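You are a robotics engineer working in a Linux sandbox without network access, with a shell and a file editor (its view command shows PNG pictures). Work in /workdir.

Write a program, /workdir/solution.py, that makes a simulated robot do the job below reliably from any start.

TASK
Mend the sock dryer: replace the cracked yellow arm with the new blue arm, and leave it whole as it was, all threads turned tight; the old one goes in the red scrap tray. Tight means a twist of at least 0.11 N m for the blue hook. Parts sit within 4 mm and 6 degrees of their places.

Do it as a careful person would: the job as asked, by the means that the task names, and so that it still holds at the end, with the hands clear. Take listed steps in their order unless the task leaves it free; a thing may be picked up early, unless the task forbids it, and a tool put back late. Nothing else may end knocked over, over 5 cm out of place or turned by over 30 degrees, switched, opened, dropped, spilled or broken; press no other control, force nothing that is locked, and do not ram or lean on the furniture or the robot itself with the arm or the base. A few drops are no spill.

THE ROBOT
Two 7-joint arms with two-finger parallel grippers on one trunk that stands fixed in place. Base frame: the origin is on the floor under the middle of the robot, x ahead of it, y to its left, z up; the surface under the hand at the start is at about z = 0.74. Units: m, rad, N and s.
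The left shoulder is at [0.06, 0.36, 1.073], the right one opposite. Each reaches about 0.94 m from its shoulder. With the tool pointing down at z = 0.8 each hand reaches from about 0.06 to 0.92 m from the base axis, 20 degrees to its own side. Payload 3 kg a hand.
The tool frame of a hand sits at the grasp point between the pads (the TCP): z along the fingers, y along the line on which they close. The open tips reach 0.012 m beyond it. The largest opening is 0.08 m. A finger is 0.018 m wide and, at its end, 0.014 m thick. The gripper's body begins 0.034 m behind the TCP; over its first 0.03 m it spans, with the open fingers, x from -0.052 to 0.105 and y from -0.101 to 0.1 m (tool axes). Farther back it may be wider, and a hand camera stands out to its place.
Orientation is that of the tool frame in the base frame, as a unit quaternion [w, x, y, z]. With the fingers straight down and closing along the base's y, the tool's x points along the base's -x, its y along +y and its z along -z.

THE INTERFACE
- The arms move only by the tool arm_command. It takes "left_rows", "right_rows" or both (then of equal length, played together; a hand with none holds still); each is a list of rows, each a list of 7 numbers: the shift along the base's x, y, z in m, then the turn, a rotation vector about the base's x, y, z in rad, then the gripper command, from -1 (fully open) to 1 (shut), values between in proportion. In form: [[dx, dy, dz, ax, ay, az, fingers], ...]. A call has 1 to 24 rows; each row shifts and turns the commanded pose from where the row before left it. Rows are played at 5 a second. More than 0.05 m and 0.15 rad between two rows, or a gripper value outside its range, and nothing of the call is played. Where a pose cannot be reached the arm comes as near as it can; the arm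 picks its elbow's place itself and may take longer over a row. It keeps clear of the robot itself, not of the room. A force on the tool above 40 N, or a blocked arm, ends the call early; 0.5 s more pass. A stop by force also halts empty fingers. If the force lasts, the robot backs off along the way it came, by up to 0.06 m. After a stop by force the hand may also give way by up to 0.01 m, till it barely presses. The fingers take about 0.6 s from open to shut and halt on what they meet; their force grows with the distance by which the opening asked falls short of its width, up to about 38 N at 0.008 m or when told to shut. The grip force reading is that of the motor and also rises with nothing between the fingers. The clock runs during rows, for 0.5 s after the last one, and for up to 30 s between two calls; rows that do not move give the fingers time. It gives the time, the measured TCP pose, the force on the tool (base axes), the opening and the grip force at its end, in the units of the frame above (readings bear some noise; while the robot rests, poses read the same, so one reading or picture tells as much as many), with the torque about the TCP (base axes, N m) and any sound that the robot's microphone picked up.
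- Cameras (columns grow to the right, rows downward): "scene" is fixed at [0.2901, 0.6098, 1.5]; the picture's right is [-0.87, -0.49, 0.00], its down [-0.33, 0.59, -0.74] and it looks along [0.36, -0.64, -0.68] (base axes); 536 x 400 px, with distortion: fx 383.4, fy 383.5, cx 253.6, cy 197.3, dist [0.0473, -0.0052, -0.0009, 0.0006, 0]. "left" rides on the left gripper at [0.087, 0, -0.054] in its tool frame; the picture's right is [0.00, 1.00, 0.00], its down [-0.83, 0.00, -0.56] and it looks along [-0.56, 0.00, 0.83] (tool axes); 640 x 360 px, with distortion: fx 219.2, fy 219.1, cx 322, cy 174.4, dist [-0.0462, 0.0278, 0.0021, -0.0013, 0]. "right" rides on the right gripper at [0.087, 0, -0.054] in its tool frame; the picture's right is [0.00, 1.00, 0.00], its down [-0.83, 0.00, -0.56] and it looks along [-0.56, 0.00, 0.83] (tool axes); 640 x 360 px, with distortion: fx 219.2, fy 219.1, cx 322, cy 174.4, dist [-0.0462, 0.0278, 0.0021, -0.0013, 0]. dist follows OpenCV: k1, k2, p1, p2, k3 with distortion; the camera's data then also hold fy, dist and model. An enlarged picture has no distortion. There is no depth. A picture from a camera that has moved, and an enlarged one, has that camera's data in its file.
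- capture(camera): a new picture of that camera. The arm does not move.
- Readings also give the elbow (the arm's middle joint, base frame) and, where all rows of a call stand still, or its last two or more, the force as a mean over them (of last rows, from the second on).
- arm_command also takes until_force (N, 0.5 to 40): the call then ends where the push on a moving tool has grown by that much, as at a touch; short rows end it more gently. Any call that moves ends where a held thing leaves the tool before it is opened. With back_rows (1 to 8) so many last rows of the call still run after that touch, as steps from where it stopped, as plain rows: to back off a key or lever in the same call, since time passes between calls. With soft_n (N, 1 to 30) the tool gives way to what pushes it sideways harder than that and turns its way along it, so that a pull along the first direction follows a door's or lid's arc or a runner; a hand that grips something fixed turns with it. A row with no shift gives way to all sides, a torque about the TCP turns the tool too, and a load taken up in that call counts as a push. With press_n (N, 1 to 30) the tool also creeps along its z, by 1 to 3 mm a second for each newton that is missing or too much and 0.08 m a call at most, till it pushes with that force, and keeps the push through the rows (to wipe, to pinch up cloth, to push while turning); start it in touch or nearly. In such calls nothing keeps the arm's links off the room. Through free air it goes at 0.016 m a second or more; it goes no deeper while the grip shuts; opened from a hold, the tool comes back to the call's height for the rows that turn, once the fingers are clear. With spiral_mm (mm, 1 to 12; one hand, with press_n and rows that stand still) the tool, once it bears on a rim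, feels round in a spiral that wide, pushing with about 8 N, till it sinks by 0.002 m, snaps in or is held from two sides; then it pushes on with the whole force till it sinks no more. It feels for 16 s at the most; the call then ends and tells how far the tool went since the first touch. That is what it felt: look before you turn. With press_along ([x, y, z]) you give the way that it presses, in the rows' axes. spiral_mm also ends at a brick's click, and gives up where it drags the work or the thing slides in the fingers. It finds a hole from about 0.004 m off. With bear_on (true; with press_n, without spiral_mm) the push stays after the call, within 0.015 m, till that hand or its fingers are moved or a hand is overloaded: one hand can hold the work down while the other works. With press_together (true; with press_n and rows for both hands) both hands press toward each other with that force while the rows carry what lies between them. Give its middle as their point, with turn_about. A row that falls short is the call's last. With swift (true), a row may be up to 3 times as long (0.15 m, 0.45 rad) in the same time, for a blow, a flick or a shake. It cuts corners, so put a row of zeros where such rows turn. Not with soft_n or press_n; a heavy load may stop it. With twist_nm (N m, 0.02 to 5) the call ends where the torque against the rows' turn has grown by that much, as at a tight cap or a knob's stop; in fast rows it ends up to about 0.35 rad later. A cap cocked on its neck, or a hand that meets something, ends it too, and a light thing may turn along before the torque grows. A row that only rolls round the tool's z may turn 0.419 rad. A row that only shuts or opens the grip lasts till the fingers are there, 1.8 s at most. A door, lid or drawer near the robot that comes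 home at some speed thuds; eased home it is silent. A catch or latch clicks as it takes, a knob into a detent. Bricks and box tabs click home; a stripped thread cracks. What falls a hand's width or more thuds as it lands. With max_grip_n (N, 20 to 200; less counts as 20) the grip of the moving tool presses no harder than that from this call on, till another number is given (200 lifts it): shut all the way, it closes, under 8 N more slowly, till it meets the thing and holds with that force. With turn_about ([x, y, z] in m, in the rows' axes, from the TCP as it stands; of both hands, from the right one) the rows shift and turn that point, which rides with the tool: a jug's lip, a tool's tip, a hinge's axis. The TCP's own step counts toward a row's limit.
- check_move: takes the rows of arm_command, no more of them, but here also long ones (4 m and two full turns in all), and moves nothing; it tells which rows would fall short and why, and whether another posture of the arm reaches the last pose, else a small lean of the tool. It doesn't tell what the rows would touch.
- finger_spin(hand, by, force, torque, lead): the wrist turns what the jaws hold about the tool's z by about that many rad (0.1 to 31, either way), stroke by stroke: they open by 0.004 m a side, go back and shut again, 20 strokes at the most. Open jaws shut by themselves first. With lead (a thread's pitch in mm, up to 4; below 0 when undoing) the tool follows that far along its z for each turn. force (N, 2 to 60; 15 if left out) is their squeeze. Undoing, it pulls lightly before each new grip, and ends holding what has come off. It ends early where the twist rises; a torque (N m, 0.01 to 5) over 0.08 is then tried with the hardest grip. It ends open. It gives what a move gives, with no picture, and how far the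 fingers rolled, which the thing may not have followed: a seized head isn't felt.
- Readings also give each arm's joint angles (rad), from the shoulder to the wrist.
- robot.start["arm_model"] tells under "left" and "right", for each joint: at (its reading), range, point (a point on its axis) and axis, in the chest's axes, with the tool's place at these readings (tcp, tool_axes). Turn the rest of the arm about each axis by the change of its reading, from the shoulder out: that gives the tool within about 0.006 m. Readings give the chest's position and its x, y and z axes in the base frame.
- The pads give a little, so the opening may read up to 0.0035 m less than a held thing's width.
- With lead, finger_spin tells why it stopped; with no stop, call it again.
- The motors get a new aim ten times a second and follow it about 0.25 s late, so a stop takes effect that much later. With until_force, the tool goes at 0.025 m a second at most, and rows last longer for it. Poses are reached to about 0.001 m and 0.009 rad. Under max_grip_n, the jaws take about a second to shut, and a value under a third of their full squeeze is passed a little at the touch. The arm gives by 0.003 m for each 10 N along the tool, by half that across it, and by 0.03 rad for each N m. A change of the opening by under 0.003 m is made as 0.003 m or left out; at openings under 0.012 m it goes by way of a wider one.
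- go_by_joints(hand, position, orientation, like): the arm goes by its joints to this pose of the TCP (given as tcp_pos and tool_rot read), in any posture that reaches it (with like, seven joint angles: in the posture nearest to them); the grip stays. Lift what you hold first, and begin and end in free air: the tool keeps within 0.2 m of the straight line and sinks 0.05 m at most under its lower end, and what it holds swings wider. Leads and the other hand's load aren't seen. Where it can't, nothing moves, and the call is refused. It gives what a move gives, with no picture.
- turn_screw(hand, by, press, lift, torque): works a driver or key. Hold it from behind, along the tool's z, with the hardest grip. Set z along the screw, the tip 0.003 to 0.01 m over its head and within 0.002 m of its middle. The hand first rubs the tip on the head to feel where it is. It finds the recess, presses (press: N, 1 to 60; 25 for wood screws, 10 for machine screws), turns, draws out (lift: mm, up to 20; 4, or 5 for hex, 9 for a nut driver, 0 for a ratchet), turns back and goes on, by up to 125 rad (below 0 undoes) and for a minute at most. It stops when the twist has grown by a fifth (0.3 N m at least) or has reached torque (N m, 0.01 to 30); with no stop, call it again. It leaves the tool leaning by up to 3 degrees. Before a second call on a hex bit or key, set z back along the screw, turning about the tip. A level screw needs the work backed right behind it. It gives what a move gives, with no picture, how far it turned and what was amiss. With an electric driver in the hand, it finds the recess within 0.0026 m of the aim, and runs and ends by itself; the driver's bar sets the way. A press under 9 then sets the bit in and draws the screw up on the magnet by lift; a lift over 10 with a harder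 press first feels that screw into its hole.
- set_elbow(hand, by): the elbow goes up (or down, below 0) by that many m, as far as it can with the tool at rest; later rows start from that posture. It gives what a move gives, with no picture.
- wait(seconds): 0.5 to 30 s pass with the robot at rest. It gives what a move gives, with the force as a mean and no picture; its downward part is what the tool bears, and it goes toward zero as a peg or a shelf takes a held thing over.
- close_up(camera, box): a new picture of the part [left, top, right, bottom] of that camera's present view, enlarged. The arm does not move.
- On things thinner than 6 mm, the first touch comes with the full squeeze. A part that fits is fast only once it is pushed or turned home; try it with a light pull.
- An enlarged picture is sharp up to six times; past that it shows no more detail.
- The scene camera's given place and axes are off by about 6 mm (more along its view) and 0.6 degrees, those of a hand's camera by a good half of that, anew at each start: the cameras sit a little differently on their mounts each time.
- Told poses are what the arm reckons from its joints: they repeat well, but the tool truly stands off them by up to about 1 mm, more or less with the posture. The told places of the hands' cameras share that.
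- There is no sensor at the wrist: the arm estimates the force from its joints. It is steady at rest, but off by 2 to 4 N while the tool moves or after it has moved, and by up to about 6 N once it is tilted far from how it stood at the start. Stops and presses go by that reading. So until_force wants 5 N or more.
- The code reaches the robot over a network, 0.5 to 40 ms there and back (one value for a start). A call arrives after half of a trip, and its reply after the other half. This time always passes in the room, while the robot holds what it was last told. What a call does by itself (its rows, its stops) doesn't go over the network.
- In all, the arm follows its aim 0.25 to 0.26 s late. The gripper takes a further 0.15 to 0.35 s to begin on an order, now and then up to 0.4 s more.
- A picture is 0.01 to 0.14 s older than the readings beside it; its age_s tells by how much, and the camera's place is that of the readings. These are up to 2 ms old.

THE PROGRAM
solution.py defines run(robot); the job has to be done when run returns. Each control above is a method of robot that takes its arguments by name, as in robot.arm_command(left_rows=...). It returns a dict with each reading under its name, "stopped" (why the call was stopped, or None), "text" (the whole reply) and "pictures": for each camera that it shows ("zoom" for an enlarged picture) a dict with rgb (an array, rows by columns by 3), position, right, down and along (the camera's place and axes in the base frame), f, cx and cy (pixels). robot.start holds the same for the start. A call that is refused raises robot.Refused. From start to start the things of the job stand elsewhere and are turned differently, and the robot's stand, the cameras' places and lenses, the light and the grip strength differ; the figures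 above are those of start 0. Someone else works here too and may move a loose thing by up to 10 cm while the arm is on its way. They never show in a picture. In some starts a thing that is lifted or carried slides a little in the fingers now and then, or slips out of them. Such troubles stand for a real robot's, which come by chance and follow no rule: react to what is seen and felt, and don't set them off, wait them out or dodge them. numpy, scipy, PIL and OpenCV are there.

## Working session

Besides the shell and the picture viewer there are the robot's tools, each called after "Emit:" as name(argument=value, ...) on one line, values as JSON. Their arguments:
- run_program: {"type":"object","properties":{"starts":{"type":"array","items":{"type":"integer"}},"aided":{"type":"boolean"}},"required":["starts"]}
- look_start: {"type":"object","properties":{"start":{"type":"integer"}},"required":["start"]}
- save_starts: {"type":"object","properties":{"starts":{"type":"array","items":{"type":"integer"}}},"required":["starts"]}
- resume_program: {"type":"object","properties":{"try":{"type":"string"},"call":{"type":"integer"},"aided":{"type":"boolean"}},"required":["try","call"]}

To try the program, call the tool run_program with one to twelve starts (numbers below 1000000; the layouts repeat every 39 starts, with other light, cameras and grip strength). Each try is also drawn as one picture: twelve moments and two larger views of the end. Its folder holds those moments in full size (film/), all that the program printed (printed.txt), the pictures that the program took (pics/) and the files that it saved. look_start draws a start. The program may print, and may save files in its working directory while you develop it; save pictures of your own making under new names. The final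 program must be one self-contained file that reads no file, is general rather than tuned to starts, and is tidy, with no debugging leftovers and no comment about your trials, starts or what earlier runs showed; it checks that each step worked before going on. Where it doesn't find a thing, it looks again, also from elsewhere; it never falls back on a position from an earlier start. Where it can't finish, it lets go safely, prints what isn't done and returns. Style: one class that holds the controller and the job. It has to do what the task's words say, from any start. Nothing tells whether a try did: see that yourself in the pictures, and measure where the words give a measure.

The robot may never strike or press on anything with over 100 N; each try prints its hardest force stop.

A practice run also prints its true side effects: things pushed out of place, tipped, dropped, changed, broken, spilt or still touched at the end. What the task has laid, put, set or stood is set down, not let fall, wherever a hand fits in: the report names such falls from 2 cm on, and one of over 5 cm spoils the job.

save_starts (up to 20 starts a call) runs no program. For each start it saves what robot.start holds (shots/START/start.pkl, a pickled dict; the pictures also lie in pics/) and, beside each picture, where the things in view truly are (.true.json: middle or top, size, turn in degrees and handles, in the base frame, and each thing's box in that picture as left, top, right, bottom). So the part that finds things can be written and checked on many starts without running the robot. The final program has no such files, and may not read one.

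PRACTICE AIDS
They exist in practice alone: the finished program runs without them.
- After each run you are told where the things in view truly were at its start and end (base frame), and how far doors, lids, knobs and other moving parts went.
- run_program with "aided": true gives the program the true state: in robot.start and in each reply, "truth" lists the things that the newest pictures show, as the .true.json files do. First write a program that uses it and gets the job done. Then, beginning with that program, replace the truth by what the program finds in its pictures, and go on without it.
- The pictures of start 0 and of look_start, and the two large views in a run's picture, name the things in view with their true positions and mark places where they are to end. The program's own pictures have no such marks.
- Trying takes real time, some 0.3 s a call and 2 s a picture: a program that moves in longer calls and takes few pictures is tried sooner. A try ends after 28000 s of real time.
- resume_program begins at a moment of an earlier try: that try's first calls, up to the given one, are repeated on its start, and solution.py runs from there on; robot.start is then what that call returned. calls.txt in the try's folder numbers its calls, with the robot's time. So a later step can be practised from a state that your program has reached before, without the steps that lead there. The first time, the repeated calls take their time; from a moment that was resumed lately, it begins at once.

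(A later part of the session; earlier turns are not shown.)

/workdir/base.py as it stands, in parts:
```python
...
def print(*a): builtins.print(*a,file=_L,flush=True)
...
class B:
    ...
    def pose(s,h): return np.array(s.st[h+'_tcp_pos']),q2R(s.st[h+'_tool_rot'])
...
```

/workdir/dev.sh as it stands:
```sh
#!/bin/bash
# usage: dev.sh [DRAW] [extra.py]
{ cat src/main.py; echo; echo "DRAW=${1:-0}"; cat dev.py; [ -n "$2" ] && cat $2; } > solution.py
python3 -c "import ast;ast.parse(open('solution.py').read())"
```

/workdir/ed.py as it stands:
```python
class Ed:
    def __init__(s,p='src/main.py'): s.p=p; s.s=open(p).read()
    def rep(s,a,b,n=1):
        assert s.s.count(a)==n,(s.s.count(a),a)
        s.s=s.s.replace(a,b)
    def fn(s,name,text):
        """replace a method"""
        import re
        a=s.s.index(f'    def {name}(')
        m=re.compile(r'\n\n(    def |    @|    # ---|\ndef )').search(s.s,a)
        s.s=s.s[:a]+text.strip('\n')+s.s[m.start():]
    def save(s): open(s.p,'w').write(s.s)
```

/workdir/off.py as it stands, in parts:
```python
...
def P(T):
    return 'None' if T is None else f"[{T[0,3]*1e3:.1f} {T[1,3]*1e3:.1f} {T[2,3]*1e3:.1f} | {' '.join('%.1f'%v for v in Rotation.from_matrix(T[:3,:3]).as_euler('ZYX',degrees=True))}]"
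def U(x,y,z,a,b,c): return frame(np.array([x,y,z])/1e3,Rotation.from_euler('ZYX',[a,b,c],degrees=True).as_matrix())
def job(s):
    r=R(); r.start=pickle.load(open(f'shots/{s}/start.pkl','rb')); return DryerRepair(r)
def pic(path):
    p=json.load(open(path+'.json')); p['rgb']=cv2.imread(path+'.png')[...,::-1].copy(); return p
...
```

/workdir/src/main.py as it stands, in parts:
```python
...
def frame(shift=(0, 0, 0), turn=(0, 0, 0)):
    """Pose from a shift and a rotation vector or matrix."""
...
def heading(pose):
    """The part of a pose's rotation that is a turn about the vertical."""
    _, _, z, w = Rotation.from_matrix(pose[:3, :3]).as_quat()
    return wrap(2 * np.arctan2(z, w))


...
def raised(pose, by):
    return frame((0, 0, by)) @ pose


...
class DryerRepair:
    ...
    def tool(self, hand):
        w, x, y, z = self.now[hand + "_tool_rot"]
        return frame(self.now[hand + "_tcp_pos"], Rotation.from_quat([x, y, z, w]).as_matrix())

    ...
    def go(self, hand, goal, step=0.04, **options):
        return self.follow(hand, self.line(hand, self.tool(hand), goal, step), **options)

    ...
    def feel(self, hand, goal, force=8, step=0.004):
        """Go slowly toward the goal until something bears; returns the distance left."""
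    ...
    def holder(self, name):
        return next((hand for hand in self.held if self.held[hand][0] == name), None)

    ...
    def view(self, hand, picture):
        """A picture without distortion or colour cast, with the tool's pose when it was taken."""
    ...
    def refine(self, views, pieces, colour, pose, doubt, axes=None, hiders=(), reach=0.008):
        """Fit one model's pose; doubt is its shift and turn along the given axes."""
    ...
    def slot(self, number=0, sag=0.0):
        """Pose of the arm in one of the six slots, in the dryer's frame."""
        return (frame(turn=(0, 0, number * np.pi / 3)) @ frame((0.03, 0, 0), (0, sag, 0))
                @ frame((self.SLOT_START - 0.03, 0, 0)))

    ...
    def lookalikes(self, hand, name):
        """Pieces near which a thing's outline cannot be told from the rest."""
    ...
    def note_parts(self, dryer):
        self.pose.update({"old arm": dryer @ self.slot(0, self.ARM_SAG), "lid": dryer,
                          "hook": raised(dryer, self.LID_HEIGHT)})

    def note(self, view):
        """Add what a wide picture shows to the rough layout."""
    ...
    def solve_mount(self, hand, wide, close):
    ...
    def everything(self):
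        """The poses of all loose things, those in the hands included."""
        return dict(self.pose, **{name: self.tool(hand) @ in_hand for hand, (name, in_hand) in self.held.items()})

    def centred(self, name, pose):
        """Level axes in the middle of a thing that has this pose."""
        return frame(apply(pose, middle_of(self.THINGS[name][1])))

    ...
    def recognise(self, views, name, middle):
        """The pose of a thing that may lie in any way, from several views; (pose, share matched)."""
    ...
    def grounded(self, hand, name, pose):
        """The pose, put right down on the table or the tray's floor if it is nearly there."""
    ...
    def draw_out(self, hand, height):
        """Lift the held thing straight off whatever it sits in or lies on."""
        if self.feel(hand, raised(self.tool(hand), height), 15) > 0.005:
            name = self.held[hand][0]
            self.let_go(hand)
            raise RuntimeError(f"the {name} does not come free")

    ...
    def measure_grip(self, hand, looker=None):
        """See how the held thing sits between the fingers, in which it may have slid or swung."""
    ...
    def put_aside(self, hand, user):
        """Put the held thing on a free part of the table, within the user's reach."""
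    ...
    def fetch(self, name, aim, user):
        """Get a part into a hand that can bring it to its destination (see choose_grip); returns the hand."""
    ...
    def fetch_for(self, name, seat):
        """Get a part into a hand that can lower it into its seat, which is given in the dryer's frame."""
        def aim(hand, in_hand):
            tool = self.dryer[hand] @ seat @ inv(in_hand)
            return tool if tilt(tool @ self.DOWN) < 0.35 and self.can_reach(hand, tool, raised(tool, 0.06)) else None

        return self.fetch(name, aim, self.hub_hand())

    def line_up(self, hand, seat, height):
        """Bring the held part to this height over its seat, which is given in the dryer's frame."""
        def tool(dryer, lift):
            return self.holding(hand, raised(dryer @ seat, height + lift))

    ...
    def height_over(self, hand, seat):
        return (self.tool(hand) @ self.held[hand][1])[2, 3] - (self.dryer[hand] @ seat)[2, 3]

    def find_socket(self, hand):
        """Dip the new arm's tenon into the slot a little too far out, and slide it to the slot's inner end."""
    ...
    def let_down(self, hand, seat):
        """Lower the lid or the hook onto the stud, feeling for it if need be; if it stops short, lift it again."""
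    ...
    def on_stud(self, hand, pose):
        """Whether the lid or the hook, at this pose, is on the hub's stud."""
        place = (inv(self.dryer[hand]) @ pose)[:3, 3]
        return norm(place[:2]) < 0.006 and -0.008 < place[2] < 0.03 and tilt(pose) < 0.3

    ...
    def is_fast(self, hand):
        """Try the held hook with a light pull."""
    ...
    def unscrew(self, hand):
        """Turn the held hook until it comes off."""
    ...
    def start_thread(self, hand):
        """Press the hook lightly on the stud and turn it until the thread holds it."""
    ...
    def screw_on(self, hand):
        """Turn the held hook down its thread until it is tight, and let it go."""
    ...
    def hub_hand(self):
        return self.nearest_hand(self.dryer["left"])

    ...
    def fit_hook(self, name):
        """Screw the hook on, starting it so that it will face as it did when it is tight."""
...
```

```bash
cd /workdir && sed -n 415,449p src/main.py; sed -n 771,827p src/main.py; sed -n 1738,1751p src/main.py;  ls runs/067_start138/pics/*.png | sed 's/.*\///;s/.png//' | sed -n 1,17p | tr '\n' ' '
```

```text
    def view(self, hand, picture):
        """A picture without distortion or colour cast, with the tool's pose when it was taken."""
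        rgb, f = picture["rgb"], picture["f"]
        seen = np.ones(rgb.shape[:2], np.uint8)
        if "dist" in picture:
            lens = [np.array([[f, 0, picture["cx"]], [0, fy, picture["cy"]], [0, 0, 1]])
                    for fy in (picture["fy"], f)]
            maps = cv2.initUndistortRectifyMap(lens[0], np.array(picture["dist"]), None, lens[1],
                                               seen.shape[::-1], cv2.CV_32FC1)
            rgb = cv2.remap(rgb, *maps, cv2.INTER_LINEAR, borderMode=cv2.BORDER_REPLICATE)
            seen = cv2.remap(seen, *maps, cv2.INTER_NEAREST)
        seen[max(0, int(picture["cy"] + 0.76 * f)):] = 0
        seen = cv2.erode(seen, np.ones((9, 9), np.uint8), borderValue=0)
        rgb = cv2.GaussianBlur(rgb.astype(np.float32), (0, 0), 0.7) * np.float32(self.gain[hand])
        return {"hand": hand, "rgb": rgb, "seen": seen, "f": f, "centre": np.array([picture["cx"], picture["cy"]]),
                "tool": self.told_camera(picture) @ inv(self.told_mount[hand]),
                "opening": self.opening(hand), "masks": {}}

    def look(self, hand, points=None):
        """Take a picture with a hand's camera; given points, an enlarged one that holds them."""
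        if points is None:
            return self.view(hand, self.robot.capture(camera=hand)["pictures"][hand])
        wide = self.robot.start["pictures"][hand]
        size = np.array(wide["rgb"].shape[1::-1])
        lens = {"f": wide["f"], "centre": np.array([wide["cx"], wide["cy"]])}
        pixels = np.clip(self.pixels(lens, apply(inv(self.tool(hand) @ self.mount[hand]), points)), 0, size)
        low, high = pixels.min(0), pixels.max(0)
        span = size * np.clip(((high - low + 30) / size).max(), 0.2, 0.9)
        corner = np.clip((low + high - span) / 2, 0, size - span)
        reply = self.robot.close_up(camera=hand, box=[int(v) for v in (*corner, *(corner + span))])
        return self.view(hand, reply["pictures"]["zoom"])

    def camera(self, view):
        return view["tool"] @ self.mount[view["hand"]]

    def calibrate(self, hand):
        """Measure how the hand's camera really sits, from its fingers and three views of the dryer."""
        self.work_with(hand)
        for height in (0.25, 0.3, 0.22):
            hub = self.dryer[hand][:3, 3]
            wide, close, mounts = [], [], []
            for swing, back, width in ((-0.8, 0.11, 0.08), (0.0, -0.03, 0.055), (0.8, 0.11, 0.035)):
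                self.travel(hand, self.viewpoint(hand, hub, height, back, swing * self.SIDE[hand]))
                self.set_opening(hand, width)
                picture = self.robot.capture(camera=hand)["pictures"][hand]
                mounts.append(inv(self.tool(hand)) @ self.told_camera(picture))
                wide.append(picture)
                span = box((-0.012, 0.012), (-width / 2 - 0.016, width / 2 + 0.016), (-0.008, 0.012))
                close.append(self.look(hand, apply(self.tool(hand), span)))
            self.told_mount[hand] = frame(np.mean(mounts, axis=0)[:3, 3],
                                          Rotation.from_matrix(np.array(mounts)[:, :3, :3]).mean().as_matrix())
            wide = [dict(self.view(hand, picture), opening=view["opening"]) for picture, view in zip(wide, close)]
            if self.solve_mount(hand, wide, close):
                self.note_parts(self.dryer[hand])
                for view in wide + [self.view(hand, self.robot.start["pictures"][hand])]:
                    self.note_table(view)
                return
        raise RuntimeError(f"the {hand} camera could not be calibrated")

    def solve_mount(self, hand, wide, close):
        to_camera = inv(self.told_mount[hand])
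        shifts = np.mgrid[-9:10:1.5, -9:10:1.5, -15:16:3].reshape(3, -1).T / 1000
        score = 0
        for view in close:
            pads, stems = self.fingers(view["opening"], 0)
            points, normals = self.outline(view, to_camera, pads, [apply(to_camera, stem) for stem in stems])
            flat = self.pixels(view, apply(to_camera, points) + shifts[:, None])
            black, step = self.mask(view, "black"), 0.012 * view["f"] * normals
            score += (self.sample(black, flat - step) - self.sample(black, flat + step)).mean(1)
        mount = self.mount[hand] = self.told_mount[hand] @ frame(-shifts[np.argmax(score)])
        bars = self.sound_arms([self.BAR])
        middle = [apply(self.dryer[hand], lathe([(0.045, -0.04), (0.045, 0.01), (0.03, 0.105)], 16))]
        dryer, _ = self.refine(wide, bars, "blue", self.dryer[hand], (0.02, 0.02, 0.003, 1e-4, 1e-4, 0.06),
                               hiders=middle, reach=0.015)
        models = [(view, self.fingers(view["opening"], 0)[0], "black",
                   [apply(inv(mount), stem) for stem in self.fingers(view["opening"])[1]]) for view in close]
        models += [(view, bars, "blue", self.in_the_way(view, middle)) for view in wide]

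        def solution(x):
            return mount @ frame(x[:3], x[3:6]), dryer @ frame(x[6:9], (0, 0, x[9]))

        def poses(x):
            camera, star = solution(x)
            return [inv(camera)] * len(close) + [inv(view["tool"] @ camera) @ star for view in wide]

        x, shares = self.fit(models, poses, [0.003] * 3 + [0.008] * 3 + [0.005] * 3 + [0.02], 0.004)
        if shares.min() < 0.5:
            return False
        self.mount[hand], self.dryer[hand] = solution(x)
        self.table = self.dryer[hand][2, 3] - self.HUB_HEIGHT
        return True

    def is_aside(self, hand, name):
        """Whether a part is down on the table."""
        return apply(self.pose[name], np.vstack(self.pieces(name)))[:, 2].min() < self.table + 0.02

    def is_scrapped(self, hand, name):
        """Whether the old arm lies within the tray's rim."""
        self.locate(hand, "tray")
        corners = apply(inv(self.pose["tray"]) @ self.pose[name], np.vstack(self.pieces(name)))
        return (np.abs(corners) < (0.111, 0.073, 0.03)).all()

    def seat(self, name):
        """Where a part belongs, in the dryer's frame."""
        return {"new arm": self.slot(0, self.ARM_SAG), "lid": np.eye(4), "hook": self.hook_seat}[name]

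000_left 000_right 000_scene 005_left 006_zoom 010_left 011_zoom 014_left 015_zoom 020_right 021_zoom 025_right 026_zoom 030_right 031_zoom 033_right 037_zoom 
```

```bash
cd /workdir && cat > /tmp/o138.py <<'EOF'
from off import *
j=job(138); D='runs/067_start138/pics/'
for h in ('right','left'): j.note(j.view(h,j.robot.start['pictures'][h]))
for h,ws,zs in (('left',(5,10,14),(6,11,15)),('right',(20,25,30),(21,26,31))):
    ops=(0.08,0.055,0.035)
    wide=[dict(j.view(h,pic(D+f'{n:03d}_{h}')),opening=o) for n,o in zip(ws,ops)]
    close=[dict(j.view(h,pic(D+f'{n:03d}_zoom')),opening=o) for n,o in zip(zs,ops)]
    print(j.solve_mount(h,wide,close),P(j.dryer[h])); j.note_parts(j.dryer[h])
j.pose['lid']=U(511,154,740,0,0,0); j.pose['hook']=U(511,-256,740,60,0,0)
if j.map_corner is None: j.map_corner=j.dryer['right'][:2,3]-j.CELL*160
views=[j.view('right',pic(D+f'{n}_right')) for n in (203,205,207)]
true=j.pose['old arm']; print('seat',P(true))
p,s=j.recognise(views,'old arm',j.centred('old arm',true)[:3,3]); print(P(p),s, P(j.grounded('right','old arm',p)))
col,pieces,_=j.THINGS['old arm']
p,s=j.refine(views,pieces,col,true,(0.005,0.005,0.005,.02,.02,.15),j.centred('old arm',true),j.lookalikes('right','old arm')); print(P(p),s)
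EOF
./py /tmp/o138.py
```

```text
True [679.6 -50.4 820.7 | 150.1 -0.0 -0.0]
True [680.0 -50.3 821.4 | 150.0 -0.0 0.0]
seat [666.1 -42.2 821.8 | 150.0 1.4 0.0]
[668.0 -42.1 814.3 | 152.1 -8.3 -10.8] 0.6663877221783966 [668.0 -42.1 814.3 | 152.1 -8.3 -10.8]
[665.8 -41.5 822.4 | 150.5 1.3 -0.6] 0.6949288644496815
```

```bash
cd /workdir && python - <<'EOF'
import re,glob
for f in sorted(glob.glob('runs/053_start*/log.txt')):
    t=open(f).read(); t=t[t.rindex('> tighten'):]
    out=[]
    for m in re.finditer(r'twist\(\w+, (\d)\) = (\S+) tcp \[.*?\| (\S+) .*?op (\S+)',t):
        y=float(m[3])%180-180
        out.append(f"{y:.0f}:{float(m[2]):.2f}/{float(m[4])*1e3:.1f}"+('*' if m[1]=='4' else ''))
    e=re.findall(r'examine\(\) = \(\[.*?\| (\S+)',t)
    print(f[9:17],' '.join(out[-8:]),'seen',e[-1:], re.findall(r'twist of (\S+)',open(f.replace('log','printed')).read()))
EOF
grep -n "self.lost\|self.rack\b" src/main.py
```

```text
start104 -93:0.34/8.0 -95:0.58/8.4 -97:0.47/8.4 -99:0.44/9.1 -101:0.49/9.1 -103:0.57/9.5 -103:0.54/9.1* -102:0.08/29.6* seen ['88.0'] ['0.46']
start105 -84:0.07/7.8 -86:0.33/7.8 -87:0.21/7.8 -89:0.62/7.8 -91:0.31/7.8 -93:0.74/7.8 -93:0.71/7.8* -94:0.06/29.9* seen ['88.9'] ['0.66']
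start106 -87:0.42/7.8 -89:0.49/8.0 -91:0.51/8.3 -93:0.36/8.5 -95:0.51/8.7 -97:0.38/9.2 -97:0.52/9.0* -97:0.00/29.9* seen ['91.3'] ['0.51']
start107 -85:0.03/7.5 -86:0.33/7.5 -88:0.40/7.5 -90:0.38/7.5 -92:0.52/7.7 -94:0.66/7.7 -94:0.48/7.7* -95:0.08/29.7* seen ['88.6'] ['0.40']
start108 -90:0.28/8.1 -92:0.23/8.4 -93:0.25/8.7 -95:0.41/9.0 -97:0.35/9.3 -99:0.37/9.6 -99:0.40/9.6* -99:-0.09/30.4* seen ['91.7'] ['0.48']
start109 -87:0.47/8.0 -88:0.56/8.0 -91:0.39/8.0 -92:0.51/8.0 -94:0.55/8.2 -96:0.57/8.4 -96:0.49/8.4* -96:0.03/30.0* seen ['87.9'] ['0.46']
start110 -92:0.27/8.4 -94:0.24/8.7 -96:0.26/8.7 -98:0.35/9.0 -100:0.51/9.3 -102:0.45/9.6 -102:0.39/9.6* -102:-0.09/30.0* seen ['89.0'] ['0.48']
start111 -94:0.51/8.6 -97:0.39/8.6 -98:0.37/9.0 -100:0.42/9.0 -102:0.58/9.4 -104:0.59/9.4 -104:0.49/9.4* -104:-0.00/30.2* seen ['86.7'] ['0.49']
start112 -90:0.36/8.3 -92:0.46/8.6 -94:0.43/9.0 -96:0.27/9.0 -98:0.32/9.3 -99:0.40/9.6 -99:0.35/9.6* -100:-0.02/29.4* seen ['90.9'] ['0.38']
start113 -93:0.36/8.0 -95:0.52/8.2 -97:0.39/8.4 -99:0.46/8.6 -101:0.54/9.0 -103:0.51/9.2 -103:0.45/9.2* -102:-0.01/29.6* seen ['87.4'] ['0.46']
start114 -95:0.23/8.7 -96:0.29/8.8 -98:0.19/9.1 -101:0.51/9.2 -102:0.52/9.4 -104:0.65/9.7 -104:0.56/9.7* -104:0.07/30.3* seen ['87.4'] ['0.49']
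start115 -89:0.24/7.8 -91:0.35/7.8 -93:0.49/7.8 -95:0.40/8.2 -96:0.51/8.4 -99:0.60/8.6 -99:0.48/8.6* -98:-0.08/30.2* seen ['88.1'] ['0.55']
172:        self.lost = set()            # names of things that have fallen and not been seen since
173:        self.rack = None
367:            self.lost.add(name)
655:        if self.rack is not None:
656:            pieces += [apply(self.rack, piece) for piece in self.RACK]
736:        if self.rack is None:
737:            self.rack = self.find_spare(view)
738:            if self.rack is not None:
739:                self.pose["new arm"] = self.rack
751:                if self.rack is not None and "tray" in self.pose:
756:        if self.rack is None or "tray" not in self.pose:
970:        if name not in self.lost or self.on_stud(hand, last):
998:                self.lost.discard(name)
1314:        self.lost.add(self.forget(hand))
```

```bash
cd /workdir && cat > /tmp/edit2.py <<'EOF'
from ed import Ed
e=Ed()
e.rep('''        self.tight = True
        self.rakings''','''        self.lead = 0.37             # the hook is set on the stud turned this far back from its tight heading
        self.tight = True
        self.rakings''')
e.rep('''    PITCH = 0.00125
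''','''    PITCH = 0.00125
    SKEW_LIMIT = 0.09                # the tight hook faces as it did to within this
''')
e.rep('''        if name == "hook":    # only the gap''','''        if name.endswith("arm"):    # it may have dropped back into the slot or onto the rack
            guesses += [(seat, 0.005, 0.1) for seat in (self.dryer[views[0]["hand"]] @ self.seat("new arm"), self.rack)
                        if norm(self.centred(name, seat)[:2, 3] - middle[:2]) < 0.1]
        if name == "hook":    # only the gap''')
e.fn('find_socket','''    def find_socket(self, hand):
        """Dip the new arm's tenon into the slot too far out, and slide it to the slot's inner end.

        The camera cannot always tell how far the arm has slid along the fingers, so later dips are farther out.
        """
        seat, outward = self.slot(), self.dryer[hand][:3, 0]
        for out, aside in [(0.003, 0)] + [(0.011, aside) for aside in (0, 0.0008, -0.0008, 0.0016, -0.0016)]:
            self.line_up(hand, seat @ frame((out, aside, 0)), 0.044)
            self.feel(hand, raised(self.tool(hand), 0.03 - self.height_over(hand, seat)), 5, 0.0015)
            self.measure_grip(hand)
            if self.height_over(hand, seat) < 0.0328:
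                self.go(hand, frame(-(out + 0.008) * outward) @ self.tool(hand), 0.0005, until_force=5)
                return
            self.draw_out(hand, 0.02)
        raise RuntimeError("the new arm's tenon missed its slot")
''')
e.rep('''    def tighten(self, hand):''','''    def skew(self, hand):
        """How far the hook would still have to be turned down to face as it did at first."""
        return heading(inv(self.dryer[hand] @ self.hook_seat) @ self.everything()["hook"])

    def tighten(self, hand):''')
e.rep('''            ahead = heading(inv(self.dryer[hand] @ self.hook_seat) @ self.everything()["hook"])
''','')
e.rep('not 0.0 < ahead < 0.5','not 0.0 < self.skew(hand) < 0.5')
e.rep('''        """Whether a close look shows a part in its seat, and the hook has been turned tight."""''',
'''        """Whether a close look shows a part in its seat; the hook also has to be tight and to face as it did."""''')
e.rep('''        self.pose[name] = seat
        return name != "hook" or self.tight
''','''        self.pose[name] = frame(seat[:3, 3], (0, 0, heading(pose))) if name == "hook" else seat
        return name != "hook" or (self.tight and abs(self.skew(hand)) < self.SKEW_LIMIT)
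''')
e.fn('fit_hook','''    def fit_hook(self, name):
        """Screw the hook on so that it faces as it did; one that came tight facing wrong is started anew."""
        hand = self.hub_hand()
        askew = self.tight and abs(self.skew(hand)) >= self.SKEW_LIMIT
        if askew:
            print(f"The tight hook faces {np.degrees(self.skew(hand)):.0f} degrees off.")
            self.lead -= np.clip(self.skew(hand) / 2, -0.06, 0.06)
        seat = self.seat(name) @ frame((0, 0, 0.005), (0, 0, self.lead))
        if name in self.pose and self.on_stud(hand, self.pose[name]):
            hand = self.fetch(name, lambda taker, _: seat if taker == hand else None, hand)
            if askew:
                self.unscrew(hand)
            elif self.is_fast(hand):
                return self.screw_on(hand)
            else:
                self.draw_out(hand, 0.02)
        hand = self.fetch_for(name, seat)
        self.line_up(hand, seat, 0.02)
        self.let_down(hand, seat)
        self.start_thread(hand)
        self.screw_on(hand)

    def start_afresh(self, name):
        """Drop what was believed about a part: put it down if it is held, else have it searched for anew."""
        if self.holder(name):
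            self.put_aside(self.holder(name), self.hub_hand())
        else:
            self.lost.add(name)
''')
e.rep('''        for turn in range(8):
            try:
                if not self.holder(name):''','''        troubles = 0
        for turn in range(8):
            try:
                if troubles == 2:
                    troubles = 0
                    self.start_afresh(name)
                if not self.holder(name):''')
e.rep('''                print(f"Trouble: {trouble}.")
        raise LookupError(f"too much''','''                print(f"Trouble: {trouble}.")
                troubles += 1
        raise LookupError(f"too much''')
e.save()
EOF
./py /tmp/edit2.py; diff src/main_055.py src/main.py | grep -c '^[<>]'; awk 'length>120' src/main.py; sed -n '/def rake_out/,/the thread/p' src/main.py; sed -n '/def put_aside/,/def meeting/p' src/main.py; sed -n '/def work_in/,+3p' src/main.py
```

```text
58
    def rake_out(self, name):
        """Draw a part that no hand can get at from under the dryer, with the hook or the old arm for a rake."""
        self.rakings += 1
        if self.rakings > 5:
            raise LookupError(f"the {name} could not be raked out")
        hub = self.dryer[self.hub_hand()]
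        hands = sorted(self.SIDE, key=lambda hand: self.stretch(hand, self.pose[name]))
        for rake in self.RAKES:
            if rake != name and norm((self.pose[rake] - hub)[:2, 3]) > 0.1 and self.choose_grip(rake):
                rakers = [hand for hand in hands if self.plan_stroke(hand, rake, inv(self.top_grips(rake)[0][0]), name)]
                if rakers:
                    break
        else:
            raise LookupError(f"neither hand can get at the {name}")

        def aim(hand, in_hand):
            return in_hand if hand in rakers and in_hand[2, 2] < -0.9 else None

        raker = rakers[0]
        try:
            self.locate(self.nearest_hand(self.pose[rake]), rake)
            raker = self.fetch(rake, aim, raker)
            for _ in range(6):
                if not self.draw_rake(raker, name):
                    break
                self.locate(raker, name)
                if self.choose_grip(name):
                    break
        except RuntimeError as trouble:
            print(f"Trouble: {trouble}.")
        self.bring(rake, *((self.take_off, self.is_aside) if rake == "hook" else (self.scrap, self.is_scrapped)))
        self.locate(raker, name)

    # ------------------------------------------------------------------ the thread
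    def put_aside(self, hand, user):
        """Put the held thing on a free part of the table, within the user's reach."""
        for _ in range(4):
            place = self.free_place(hand, user)
            self.hover(hand, place)
            column, row = self.cells(place[:3, 3]).round().astype(int)
            patch = np.s_[row - 6:row + 7, column - 6:column + 7]
            if self.note_table(self.look(hand))[patch].mean() < 0.1:
                return self.put_down(hand, place)
            self.bare[patch] = -3
        raise RuntimeError(f"there is no place to put the {self.held[hand][0]}")

    def meeting(self, giver, name, first, width, aim):
    def work_in(self, hand):
        """Lower the tenon into its socket. It binds if it rubs the slot's inner end, and catches if it is far off."""
        seat, outward, start = self.slot(), self.dryer[hand][:3, 0], self.tool(hand)
        gap = 0.0006
```

```bash
cd /workdir && ./py /tmp/o138.py | tail -2
./dev.sh 0
```

```text
[665.6 -41.4 822.5 | 150.4 1.4 -0.1] 0.6738755980861244 [665.6 -41.4 822.5 | 150.4 1.4 -0.1]
[665.8 -41.5 822.4 | 150.5 1.3 -0.6] 0.6949288644496815
```

Emit:
run_program(starts=[133,138,134], aided=true)

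```text
start 133: the program ran to its end; ended at 588 s after 367 calls; force stops 0; side effects: none; picture: runs/070_start133/film.png
truly, at the start (base frame, m): blue arm middle [0.68, -0.095, 0.785], turned -90.0 degrees; blue arm middle [0.762, -0.047, 0.785], turned -30.0 degrees; blue arm middle [0.762, 0.047, 0.785], turned 30.0 degrees; blue arm middle [0.68, 0.094, 0.785], turned 90.0 degrees; blue arm middle [0.673, -0.33, 0.797], turned 0.0 degrees; blue arm middle [0.598, -0.047, 0.785], turned -150.0 degrees; hub lid middle [0.68, 0.0, 0.83], turned -90.0 degrees; blue hook middle [0.68, 0.0, 0.882], turned -90.0 degrees; cracked yellow arm middle [0.598, 0.047, 0.785], turned 150.0 degrees; scrap tray top [0.68, 0.34, 0.744], turned -90.0 degrees
truly, at the end (base frame, m): blue arm middle [0.68, -0.095, 0.785], turned -90.0 degrees; blue arm middle [0.762, -0.047, 0.785], turned -30.0 degrees; blue arm middle [0.762, 0.047, 0.785], turned 30.0 degrees; blue arm middle [0.68, 0.094, 0.785], turned 90.0 degrees; blue arm middle [0.598, 0.047, 0.785], turned 150.0 degrees; blue arm middle [0.598, -0.047, 0.785], turned -150.0 degrees; hub lid middle [0.68, -0.001, 0.83], turned -91.0 degrees; blue hook middle [0.68, 0.0, 0.882], turned -93.0 degrees; cracked yellow arm middle [0.675, 0.311, 0.749], turned 177.0 degrees; scrap tray top [0.68, 0.339, 0.744], turned -90.0 degrees
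The hook bore a twist of 0.58 N m.
The dryer is mended and the old arm is in the tray.

start 138: the program ran to its end; ended at 404 s after 259 calls; force stops 0; side effects: none; picture: runs/070_start138/film.png
truly, at the start (base frame, m): blue arm middle [0.68, -0.145, 0.785], turned -90.0 degrees; blue arm middle [0.762, -0.097, 0.785], turned -30.0 degrees; blue arm middle [0.762, -0.003, 0.785], turned 30.0 degrees; blue arm middle [0.68, 0.044, 0.785], turned 90.0 degrees; blue arm middle [0.673, -0.38, 0.797], turned 0.0 degrees; blue arm middle [0.598, -0.097, 0.785], turned -150.0 degrees; hub lid middle [0.68, -0.05, 0.83], turned -90.0 degrees; blue hook middle [0.68, -0.05, 0.882], turned -90.0 degrees; cracked yellow arm middle [0.598, -0.003, 0.785], turned 150.0 degrees; scrap tray top [0.68, 0.29, 0.744], turned -90.0 degrees
truly, at the end (base frame, m): blue arm middle [0.68, -0.145, 0.784], turned -90.0 degrees; blue arm middle [0.762, -0.097, 0.784], turned -30.0 degrees; blue arm middle [0.762, -0.003, 0.784], turned 30.0 degrees; blue arm middle [0.68, 0.044, 0.784], turned 90.0 degrees; blue arm middle [0.598, -0.003, 0.785], turned 150.0 degrees; blue arm middle [0.598, -0.097, 0.784], turned -150.0 degrees; hub lid middle [0.679, -0.05, 0.83], turned -90.0 degrees; blue hook middle [0.811, -0.077, 0.75], turned -110.0 degrees; cracked yellow arm middle [0.673, 0.259, 0.749], turned 176.0 degrees; scrap tray top [0.68, 0.29, 0.744], turned -90.0 degrees
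Trouble: the hook slipped out of the right hand.
Giving up: neither hand can get at the hook. Not done: screw the hook tight.

start 134: the program ran to its end; ended at 1061 s after 691 calls; force stops 1, the hardest at 40 N; side effects: none; picture: runs/070_start134/film.png
truly, at the start (base frame, m): blue arm middle [0.78, -0.045, 0.785], turned -90.0 degrees; blue arm middle [0.862, 0.003, 0.785], turned -30.0 degrees; blue arm middle [0.862, 0.097, 0.785], turned 30.0 degrees; blue arm middle [0.78, 0.144, 0.785], turned 90.0 degrees; blue arm middle [0.773, -0.28, 0.797], turned 0.0 degrees; blue arm middle [0.698, 0.003, 0.785], turned -150.0 degrees; hub lid middle [0.78, 0.05, 0.83], turned -90.0 degrees; blue hook middle [0.78, 0.05, 0.882], turned -90.0 degrees; cracked yellow arm middle [0.698, 0.097, 0.785], turned 150.0 degrees; scrap tray top [0.78, 0.39, 0.744], turned -90.0 degrees
truly, at the end (base frame, m): blue arm middle [0.78, -0.045, 0.785], turned -90.0 degrees; blue arm middle [0.862, 0.002, 0.785], turned -30.0 degrees; blue arm middle [0.862, 0.097, 0.785], turned 30.0 degrees; blue arm middle [0.78, 0.144, 0.785], turned 90.0 degrees; blue arm middle [0.698, 0.097, 0.785], turned 150.0 degrees; blue arm middle [0.698, 0.003, 0.785], turned -150.0 degrees; hub lid middle [0.78, 0.05, 0.83], turned -94.0 degrees; blue hook middle [0.78, 0.05, 0.882], turned -106.0 degrees; cracked yellow arm middle [0.772, 0.358, 0.749], turned 179.0 degrees; scrap tray top [0.78, 0.39, 0.744], turned -90.0 degrees
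The hook bore a twist of 0.32 N m.
The tight hook faces 5 degrees off.
The hook bore a twist of 0.35 N m.
The tight hook faces -16 degrees off.
Trouble: the hook slipped out of the left hand.
The hook bore a twist of 0.17 N m.
The tight hook faces -16 degrees off.
Trouble: the hook slipped out of the left hand.
The hook bore a twist of 0.44 N m.
The tight hook faces -16 degrees off.
Trouble: the hook slipped out of the left hand.
Giving up: too much went wrong with the hook. Not done: screw the hook tight.
```

```bash
cd /workdir && sed -n '/> fit_hook/,$p' runs/070_start134/log.txt | grep -n "start_thread\|let_down\|unscrew\|TRUTH blue hook\|limit\|left the tool\|sank" | cut -c1-150 | head -50; echo; for k in 1 2; do awk -v k=$k '/> fit_hook/{n++} n==k && /> let_down/{p=1} p&&/> screw_on/{exit} p' runs/070_start134/log.txt | cut -c1-190; echo; done
```

```text
8: 394.0 #260        STOP stopped in row 1 (left hand): the force on the tool passed its limit at 40 N (the readings
13: 405.4 #265         TRUTH blue hook [0.78, 0.049, 0.923] -69.0 1
16: 406.2 #267         TRUTH blue hook [0.78, 0.049, 0.919] -69.0 1
19: 410.5 #273    > let_down(left, [0.0 0.0 23.0 | -38.8 0.0 0.0])
23: 413.6 #275    > start_thread(left)
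94: 572.4 #371       TRUTH blue hook [0.78, 0.05, 0.882] -85.0 0
107: 586.5 #384    > unscrew(left)
146: 723.8 #454         TRUTH blue hook [0.78, 0.05, 0.925] -71.0 0
150: 724.8 #457         TRUTH blue hook [0.779, 0.049, 0.921] -71.0 3
153: 726.4 #459    > let_down(left, [0.0 0.0 23.0 | -41.4 0.0 0.0])
155: 728.5 #460    > start_thread(left)
237: 904.0 #568       TRUTH blue hook [0.78, 0.05, 0.882] -106.0 0
250: 916.2 #578    > unscrew(left)
251: 916.2 #579      STOP stopped in row 13 (left hand): the held thing left the tool; the commanded pose is now the
253: 919.3 #579    ! unscrew RuntimeError('the hook slipped out of the left hand')
257: 924.4 #583         TRUTH blue hook [0.78, 0.05, 0.882] -105.0 0
285: 972.5 #622       TRUTH blue hook [0.78, 0.05, 0.882] -106.0 0
298: 987.4 #635    > unscrew(left)
299: 987.4 #636      STOP stopped in row 13 (left hand): the held thing left the tool; the commanded pose is now the
301: 990.6 #636    ! unscrew RuntimeError('the hook slipped out of the left hand')
342:1037.5 #680    > unscrew(left)
343:1037.5 #681      STOP stopped in row 13 (left hand): the held thing left the tool; the commanded pose is now the
345:1040.5 #681    ! unscrew RuntimeError('the hook slipped out of the left hand')

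 410.5 #273    > let_down(left, [0.0 0.0 23.0 | -38.8 0.0 0.0])
 410.5 #274      STOP stopped in row 8 (left hand): the force on the tool changed by as much as was asked; the c
 412.7 #275      STOP stopped in row 1 (left hand): the force on the tool changed by as much as was asked; the c
 413.6 #275      < feel(left, [777.0 59.5 917.2 | 111.3 -0.8 -179.7], 6) = 0.0031 tcp [776.4 59.8 920.2 | -68.7 0.9 -0.2] F[0.6, -0.3, 2.6] M[0.02, 0.16, 0.18] op 0.0075
 413.6 #275    > start_thread(left)
 416.5 #276      < turn_hook(left, -1.5548, 0.1400) = None tcp [789.6 54.0 919.9 | -157.5 0.7 -0.3] F[-5.5, 1.7, 4.5] M[-0.11, 0.28, 0.14] op 0.0075
 418.3 #278      < is_fast(left) = True tcp [789.6 54.0 919.9 | -157.5 0.7 -0.5] F[-7.5, 2.8, 5.3] M[-0.08, 0.32, 0.14] op 0.0075

 726.4 #459    > let_down(left, [0.0 0.0 23.0 | -41.4 0.0 0.0])
 728.5 #460      < feel(left, [785.2 37.6 917.5 | 108.8 -2.6 -179.7], 6) = 0.0018 tcp [785.3 36.7 919.1 | -71.2 2.6 -0.3] F[-0.1, -1.0, 3.1] M[0.17, 0.19, 0.45] op 0.0077
 728.5 #460    > start_thread(left)
 731.2 #461      < turn_hook(left, -1.5329, 0.1400) = None tcp [768.1 45.8 917.9 | -159.4 2.7 0.1] F[4.9, -0.4, 4.5] M[0.32, 0.18, 0.17] op 0.0075
 733.0 #463      < is_fast(left) = True tcp [768.1 45.9 918.0 | -159.5 2.6 0.2] F[5.4, -0.9, 2.9] M[0.3, 0.22, 0.19] op 0.0075
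```

```bash
cd /workdir && cat > hk.py <<'EOF'
import re,glob,sys
for f in sorted(sum((glob.glob(f'runs/{a}_start*/log.txt') for a in sys.argv[1:]),[])):
    t=open(f).read()
    if '> start_thread' not in t: continue
    i=t.index('> start_thread'); pre=t[t.rindex('> let_down',0,i):i]
    m=re.findall(r'tcp \[(\S+) (\S+) (\S+) \| (\S+) (\S+) .*?F\[(.*?)\]',pre)[-1]
    m2=re.search(r'tcp \[(\S+) (\S+) (\S+) \| (\S+) .*?F\[(.*?)\]',t[i:])
    h0=re.findall(r'grip change.*now \[.*?\| (\S+)',t[:i])[-1]
    post=t[i:]; post=post[:post.index('is_fitted')] if 'is_fitted' in post else post
    e=re.findall(r'examine\(\) = \(\[.*?\| (\S+)',post); tr=re.findall(r'TRUTH blue hook \[.*?\] (\S+)',post)
    w=lambda v:round(float(v)%180-180,1)
    print(f[5:17],'hook0',w(h0),'hand0',w(m[3]),'pitch',m[4],'stops',pre.count('STOP'),'spiral' if 'sank' in pre else '','Fz',m[5].split()[-1],'sink %.1f'%(float(m[2])-float(m2[3])),'end',[w(v) for v in e[-1:]],tr[-1:],re.findall(r'twist of (\S+)',open(f.replace('log','printed')).read())[:1])
EOF
python hk.py 053 070 045 047
```

```text
045_start12/ hook0 -70.5 hand0 -69.6 pitch -0.3 stops 2  Fz 3.5 sink 1.1 end [-93.0] ['87.0'] []
045_start2/l hook0 -70.1 hand0 -70.0 pitch 0.6 stops 1  Fz 3.6 sink 1.2 end [-85.9] ['-86.0'] []
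045_start6/l hook0 -70.6 hand0 -69.8 pitch 0.6 stops 2  Fz -1.3 sink 0.1 end [-91.6] ['-91.0'] []
045_start7/l hook0 -69.7 hand0 -69.5 pitch 0.2 stops 1  Fz 0.8 sink 0.5 end [-89.4] ['-90.0'] []
047_start12/ hook0 -69.9 hand0 -69.9 pitch -0.7 stops 1  Fz 5.3 sink 0.6 end [-91.1] ['-91.0'] []
047_start30/ hook0 -69.0 hand0 -70.2 pitch -2.6 stops 3 spiral Fz 0.8 sink 7.2 end [-87.1] ['-87.0'] []
047_start31/ hook0 -68.9 hand0 -69.0 pitch 5.3 stops 2  Fz 1.7 sink 0.3 end [-93.5] ['-94.0'] []
053_start104 hook0 -69.3 hand0 -69.8 pitch 0.2 stops 2  Fz 1.9 sink 0.4 end [-92.0] [] ['0.46']
053_start105 hook0 -70.1 hand0 -70.9 pitch 0.4 stops 1  Fz 3.9 sink 0.3 end [-91.1] [] ['0.66']
053_start106 hook0 -70.0 hand0 -70.5 pitch 0.5 stops 1  Fz 2.1 sink 0.2 end [-88.7] [] ['0.51']
053_start107 hook0 -69.8 hand0 -70.6 pitch -0.6 stops 1  Fz 3.0 sink 0.5 end [-91.4] [] ['0.40']
053_start108 hook0 -70.2 hand0 -69.6 pitch 1.2 stops 1  Fz 3.6 sink 0.7 end [-88.3] [] ['0.48']
053_start109 hook0 -69.8 hand0 -69.9 pitch 0.0 stops 1  Fz 5.8 sink 0.4 end [-92.1] [] ['0.46']
053_start110 hook0 -69.8 hand0 -69.8 pitch 0.8 stops 2  Fz 1.6 sink 0.5 end [-91.0] [] ['0.48']
053_start111 hook0 -69.8 hand0 -69.9 pitch 2.6 stops 3 spiral Fz 0.7 sink 7.1 end [-93.3] [] ['0.49']
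053_start112 hook0 -69.5 hand0 -70.0 pitch 0.6 stops 2  Fz 1.8 sink 0.3 end [-89.1] [] ['0.38']
053_start113 hook0 -69.4 hand0 -69.9 pitch -1.8 stops 2  Fz -1.4 sink 0.6 end [-92.6] [] ['0.46']
053_start114 hook0 -70.2 hand0 -69.8 pitch 0.3 stops 2  Fz -0.5 sink 0.5 end [-92.6] [] ['0.49']
053_start115 hook0 -70.2 hand0 -70.3 pitch 0.2 stops 2  Fz 2.2 sink 0.2 end [-91.9] [] ['0.55']
070_start133 hook0 -69.0 hand0 -69.2 pitch -0.3 stops 2  Fz 0.2 sink 0.5 end [-92.8] ['-93.0'] ['0.58']
070_start134 hook0 -68.8 hand0 -68.7 pitch 0.9 stops 2  Fz 2.6 sink 0.3 end [-84.6] ['-85.0'] ['0.32']
```

```bash
cd /workdir && sed -n '/> fit_hook/,$p' runs/070_start138/log.txt | tail -22 | cut -c1-170; ls runs/070_start138/*.pkl; cat /tmp/s.py
```

```text
 393.4 #258  > fit_hook(hook)
 393.4 #258    > fetch(hook, f, right)
 393.4 #258      < choose_grip() = None 
 393.4 #258      > rake_out(hook)
 393.4 #258        < choose_grip() = (left, ([110.0 7.0 -6.0 | 0.0 0.0 90.0], 0.0120)) 
 393.4 #258        < plan_stroke() = None 
 393.4 #258        < plan_stroke() = None 
 393.4 #258      ! rake_out LookupError('neither hand can get at the hook')
 393.4 #258    ! fetch LookupError('neither hand can get at the hook')
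 393.4 #258  ! fit_hook LookupError('neither hand can get at the hook')
 393.4 #258  > withdraw()
 404.5 #259  cpu 18.472380594
runs/070_start138/state_108.pkl
runs/070_start138/state_116.pkl
runs/070_start138/state_143.pkl
runs/070_start138/state_183.pkl
runs/070_start138/state_222.pkl
runs/070_start138/state_256.pkl
runs/070_start138/state_26.pkl
from off import *
import time
def load(run,n):
    st=pickle.load(open(f'runs/{run}/state_{n}.pkl','rb'))
    r=R(); r.start=st.pop('_start'); j=DryerRepair(r); st.pop('_step'); j.__dict__.update(st); return j
def show(j,name,hand,extra=None):
    rel=j.relief(hand); im=np.zeros(rel.shape+(3,),np.uint8)
    im[j.bare>0]=(90,120,140); im[rel>j.table+.002]=(255,120,0)
    for n,p in j.pose.items():
        c=j.cells(apply(p,filling(j.pieces(n)))).round().astype(int); im[c[:,1],c[:,0]]=(0,0,255) if n==name else (0,255,0)
    if extra is not None: im[extra&(im.sum(2)!=255)]=(im[extra&(im.sum(2)!=255)]*.5+(0,120,0)).astype(np.uint8)
    im=im[60:260,90:230].transpose(1,0,2)[::-1,::-1]
    return cv2.resize(im,None,fx=3,fy=3,interpolation=cv2.INTER_NEAREST)
if __name__=='__main__':
    ims=[]
    j=load('047_start20',238); j.pose['lid']=U(741.8,-146.7,756.9,-.6,.2,179.7); ims.append(show(j,'lid','right'))
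    print({k:P(v) for k,v in j.pose.items()},j.table)
    j=load('047_start32',330); j.pose['hook']=U(657.6,-147.5,756.7,-9.7,.1,99.6); ims.append(show(j,'hook','right'))
    print({k:P(v) for k,v in j.pose.items()},j.table)
    rel=j.relief('left',['old arm'])
    for off,w in j.other_grips('old arm')[:60]:
        t=j.pose['old arm']@off
        if tilt(t@j.DOWN)<.9:
            pts=apply(t,j.gripper(w+j.PLAY)); d=pts[:,2]-j.sample(rel,j.cells(pts)); print(P(t@j.DOWN),round(d.min()*1e3,1),j.can_reach('left',t))
    j=load('047_start35',230); j.pose['lid']=U(686,-157.3,757.4,-47.8,1,180); ims.append(show(j,'lid','right'))
    print({k:P(v) for k,v in j.pose.items()},j.table)
    cv2.imwrite('m.png',np.vstack([np.hstack(ims[:2]),np.hstack([ims[2],ims[2]*0])]))
```

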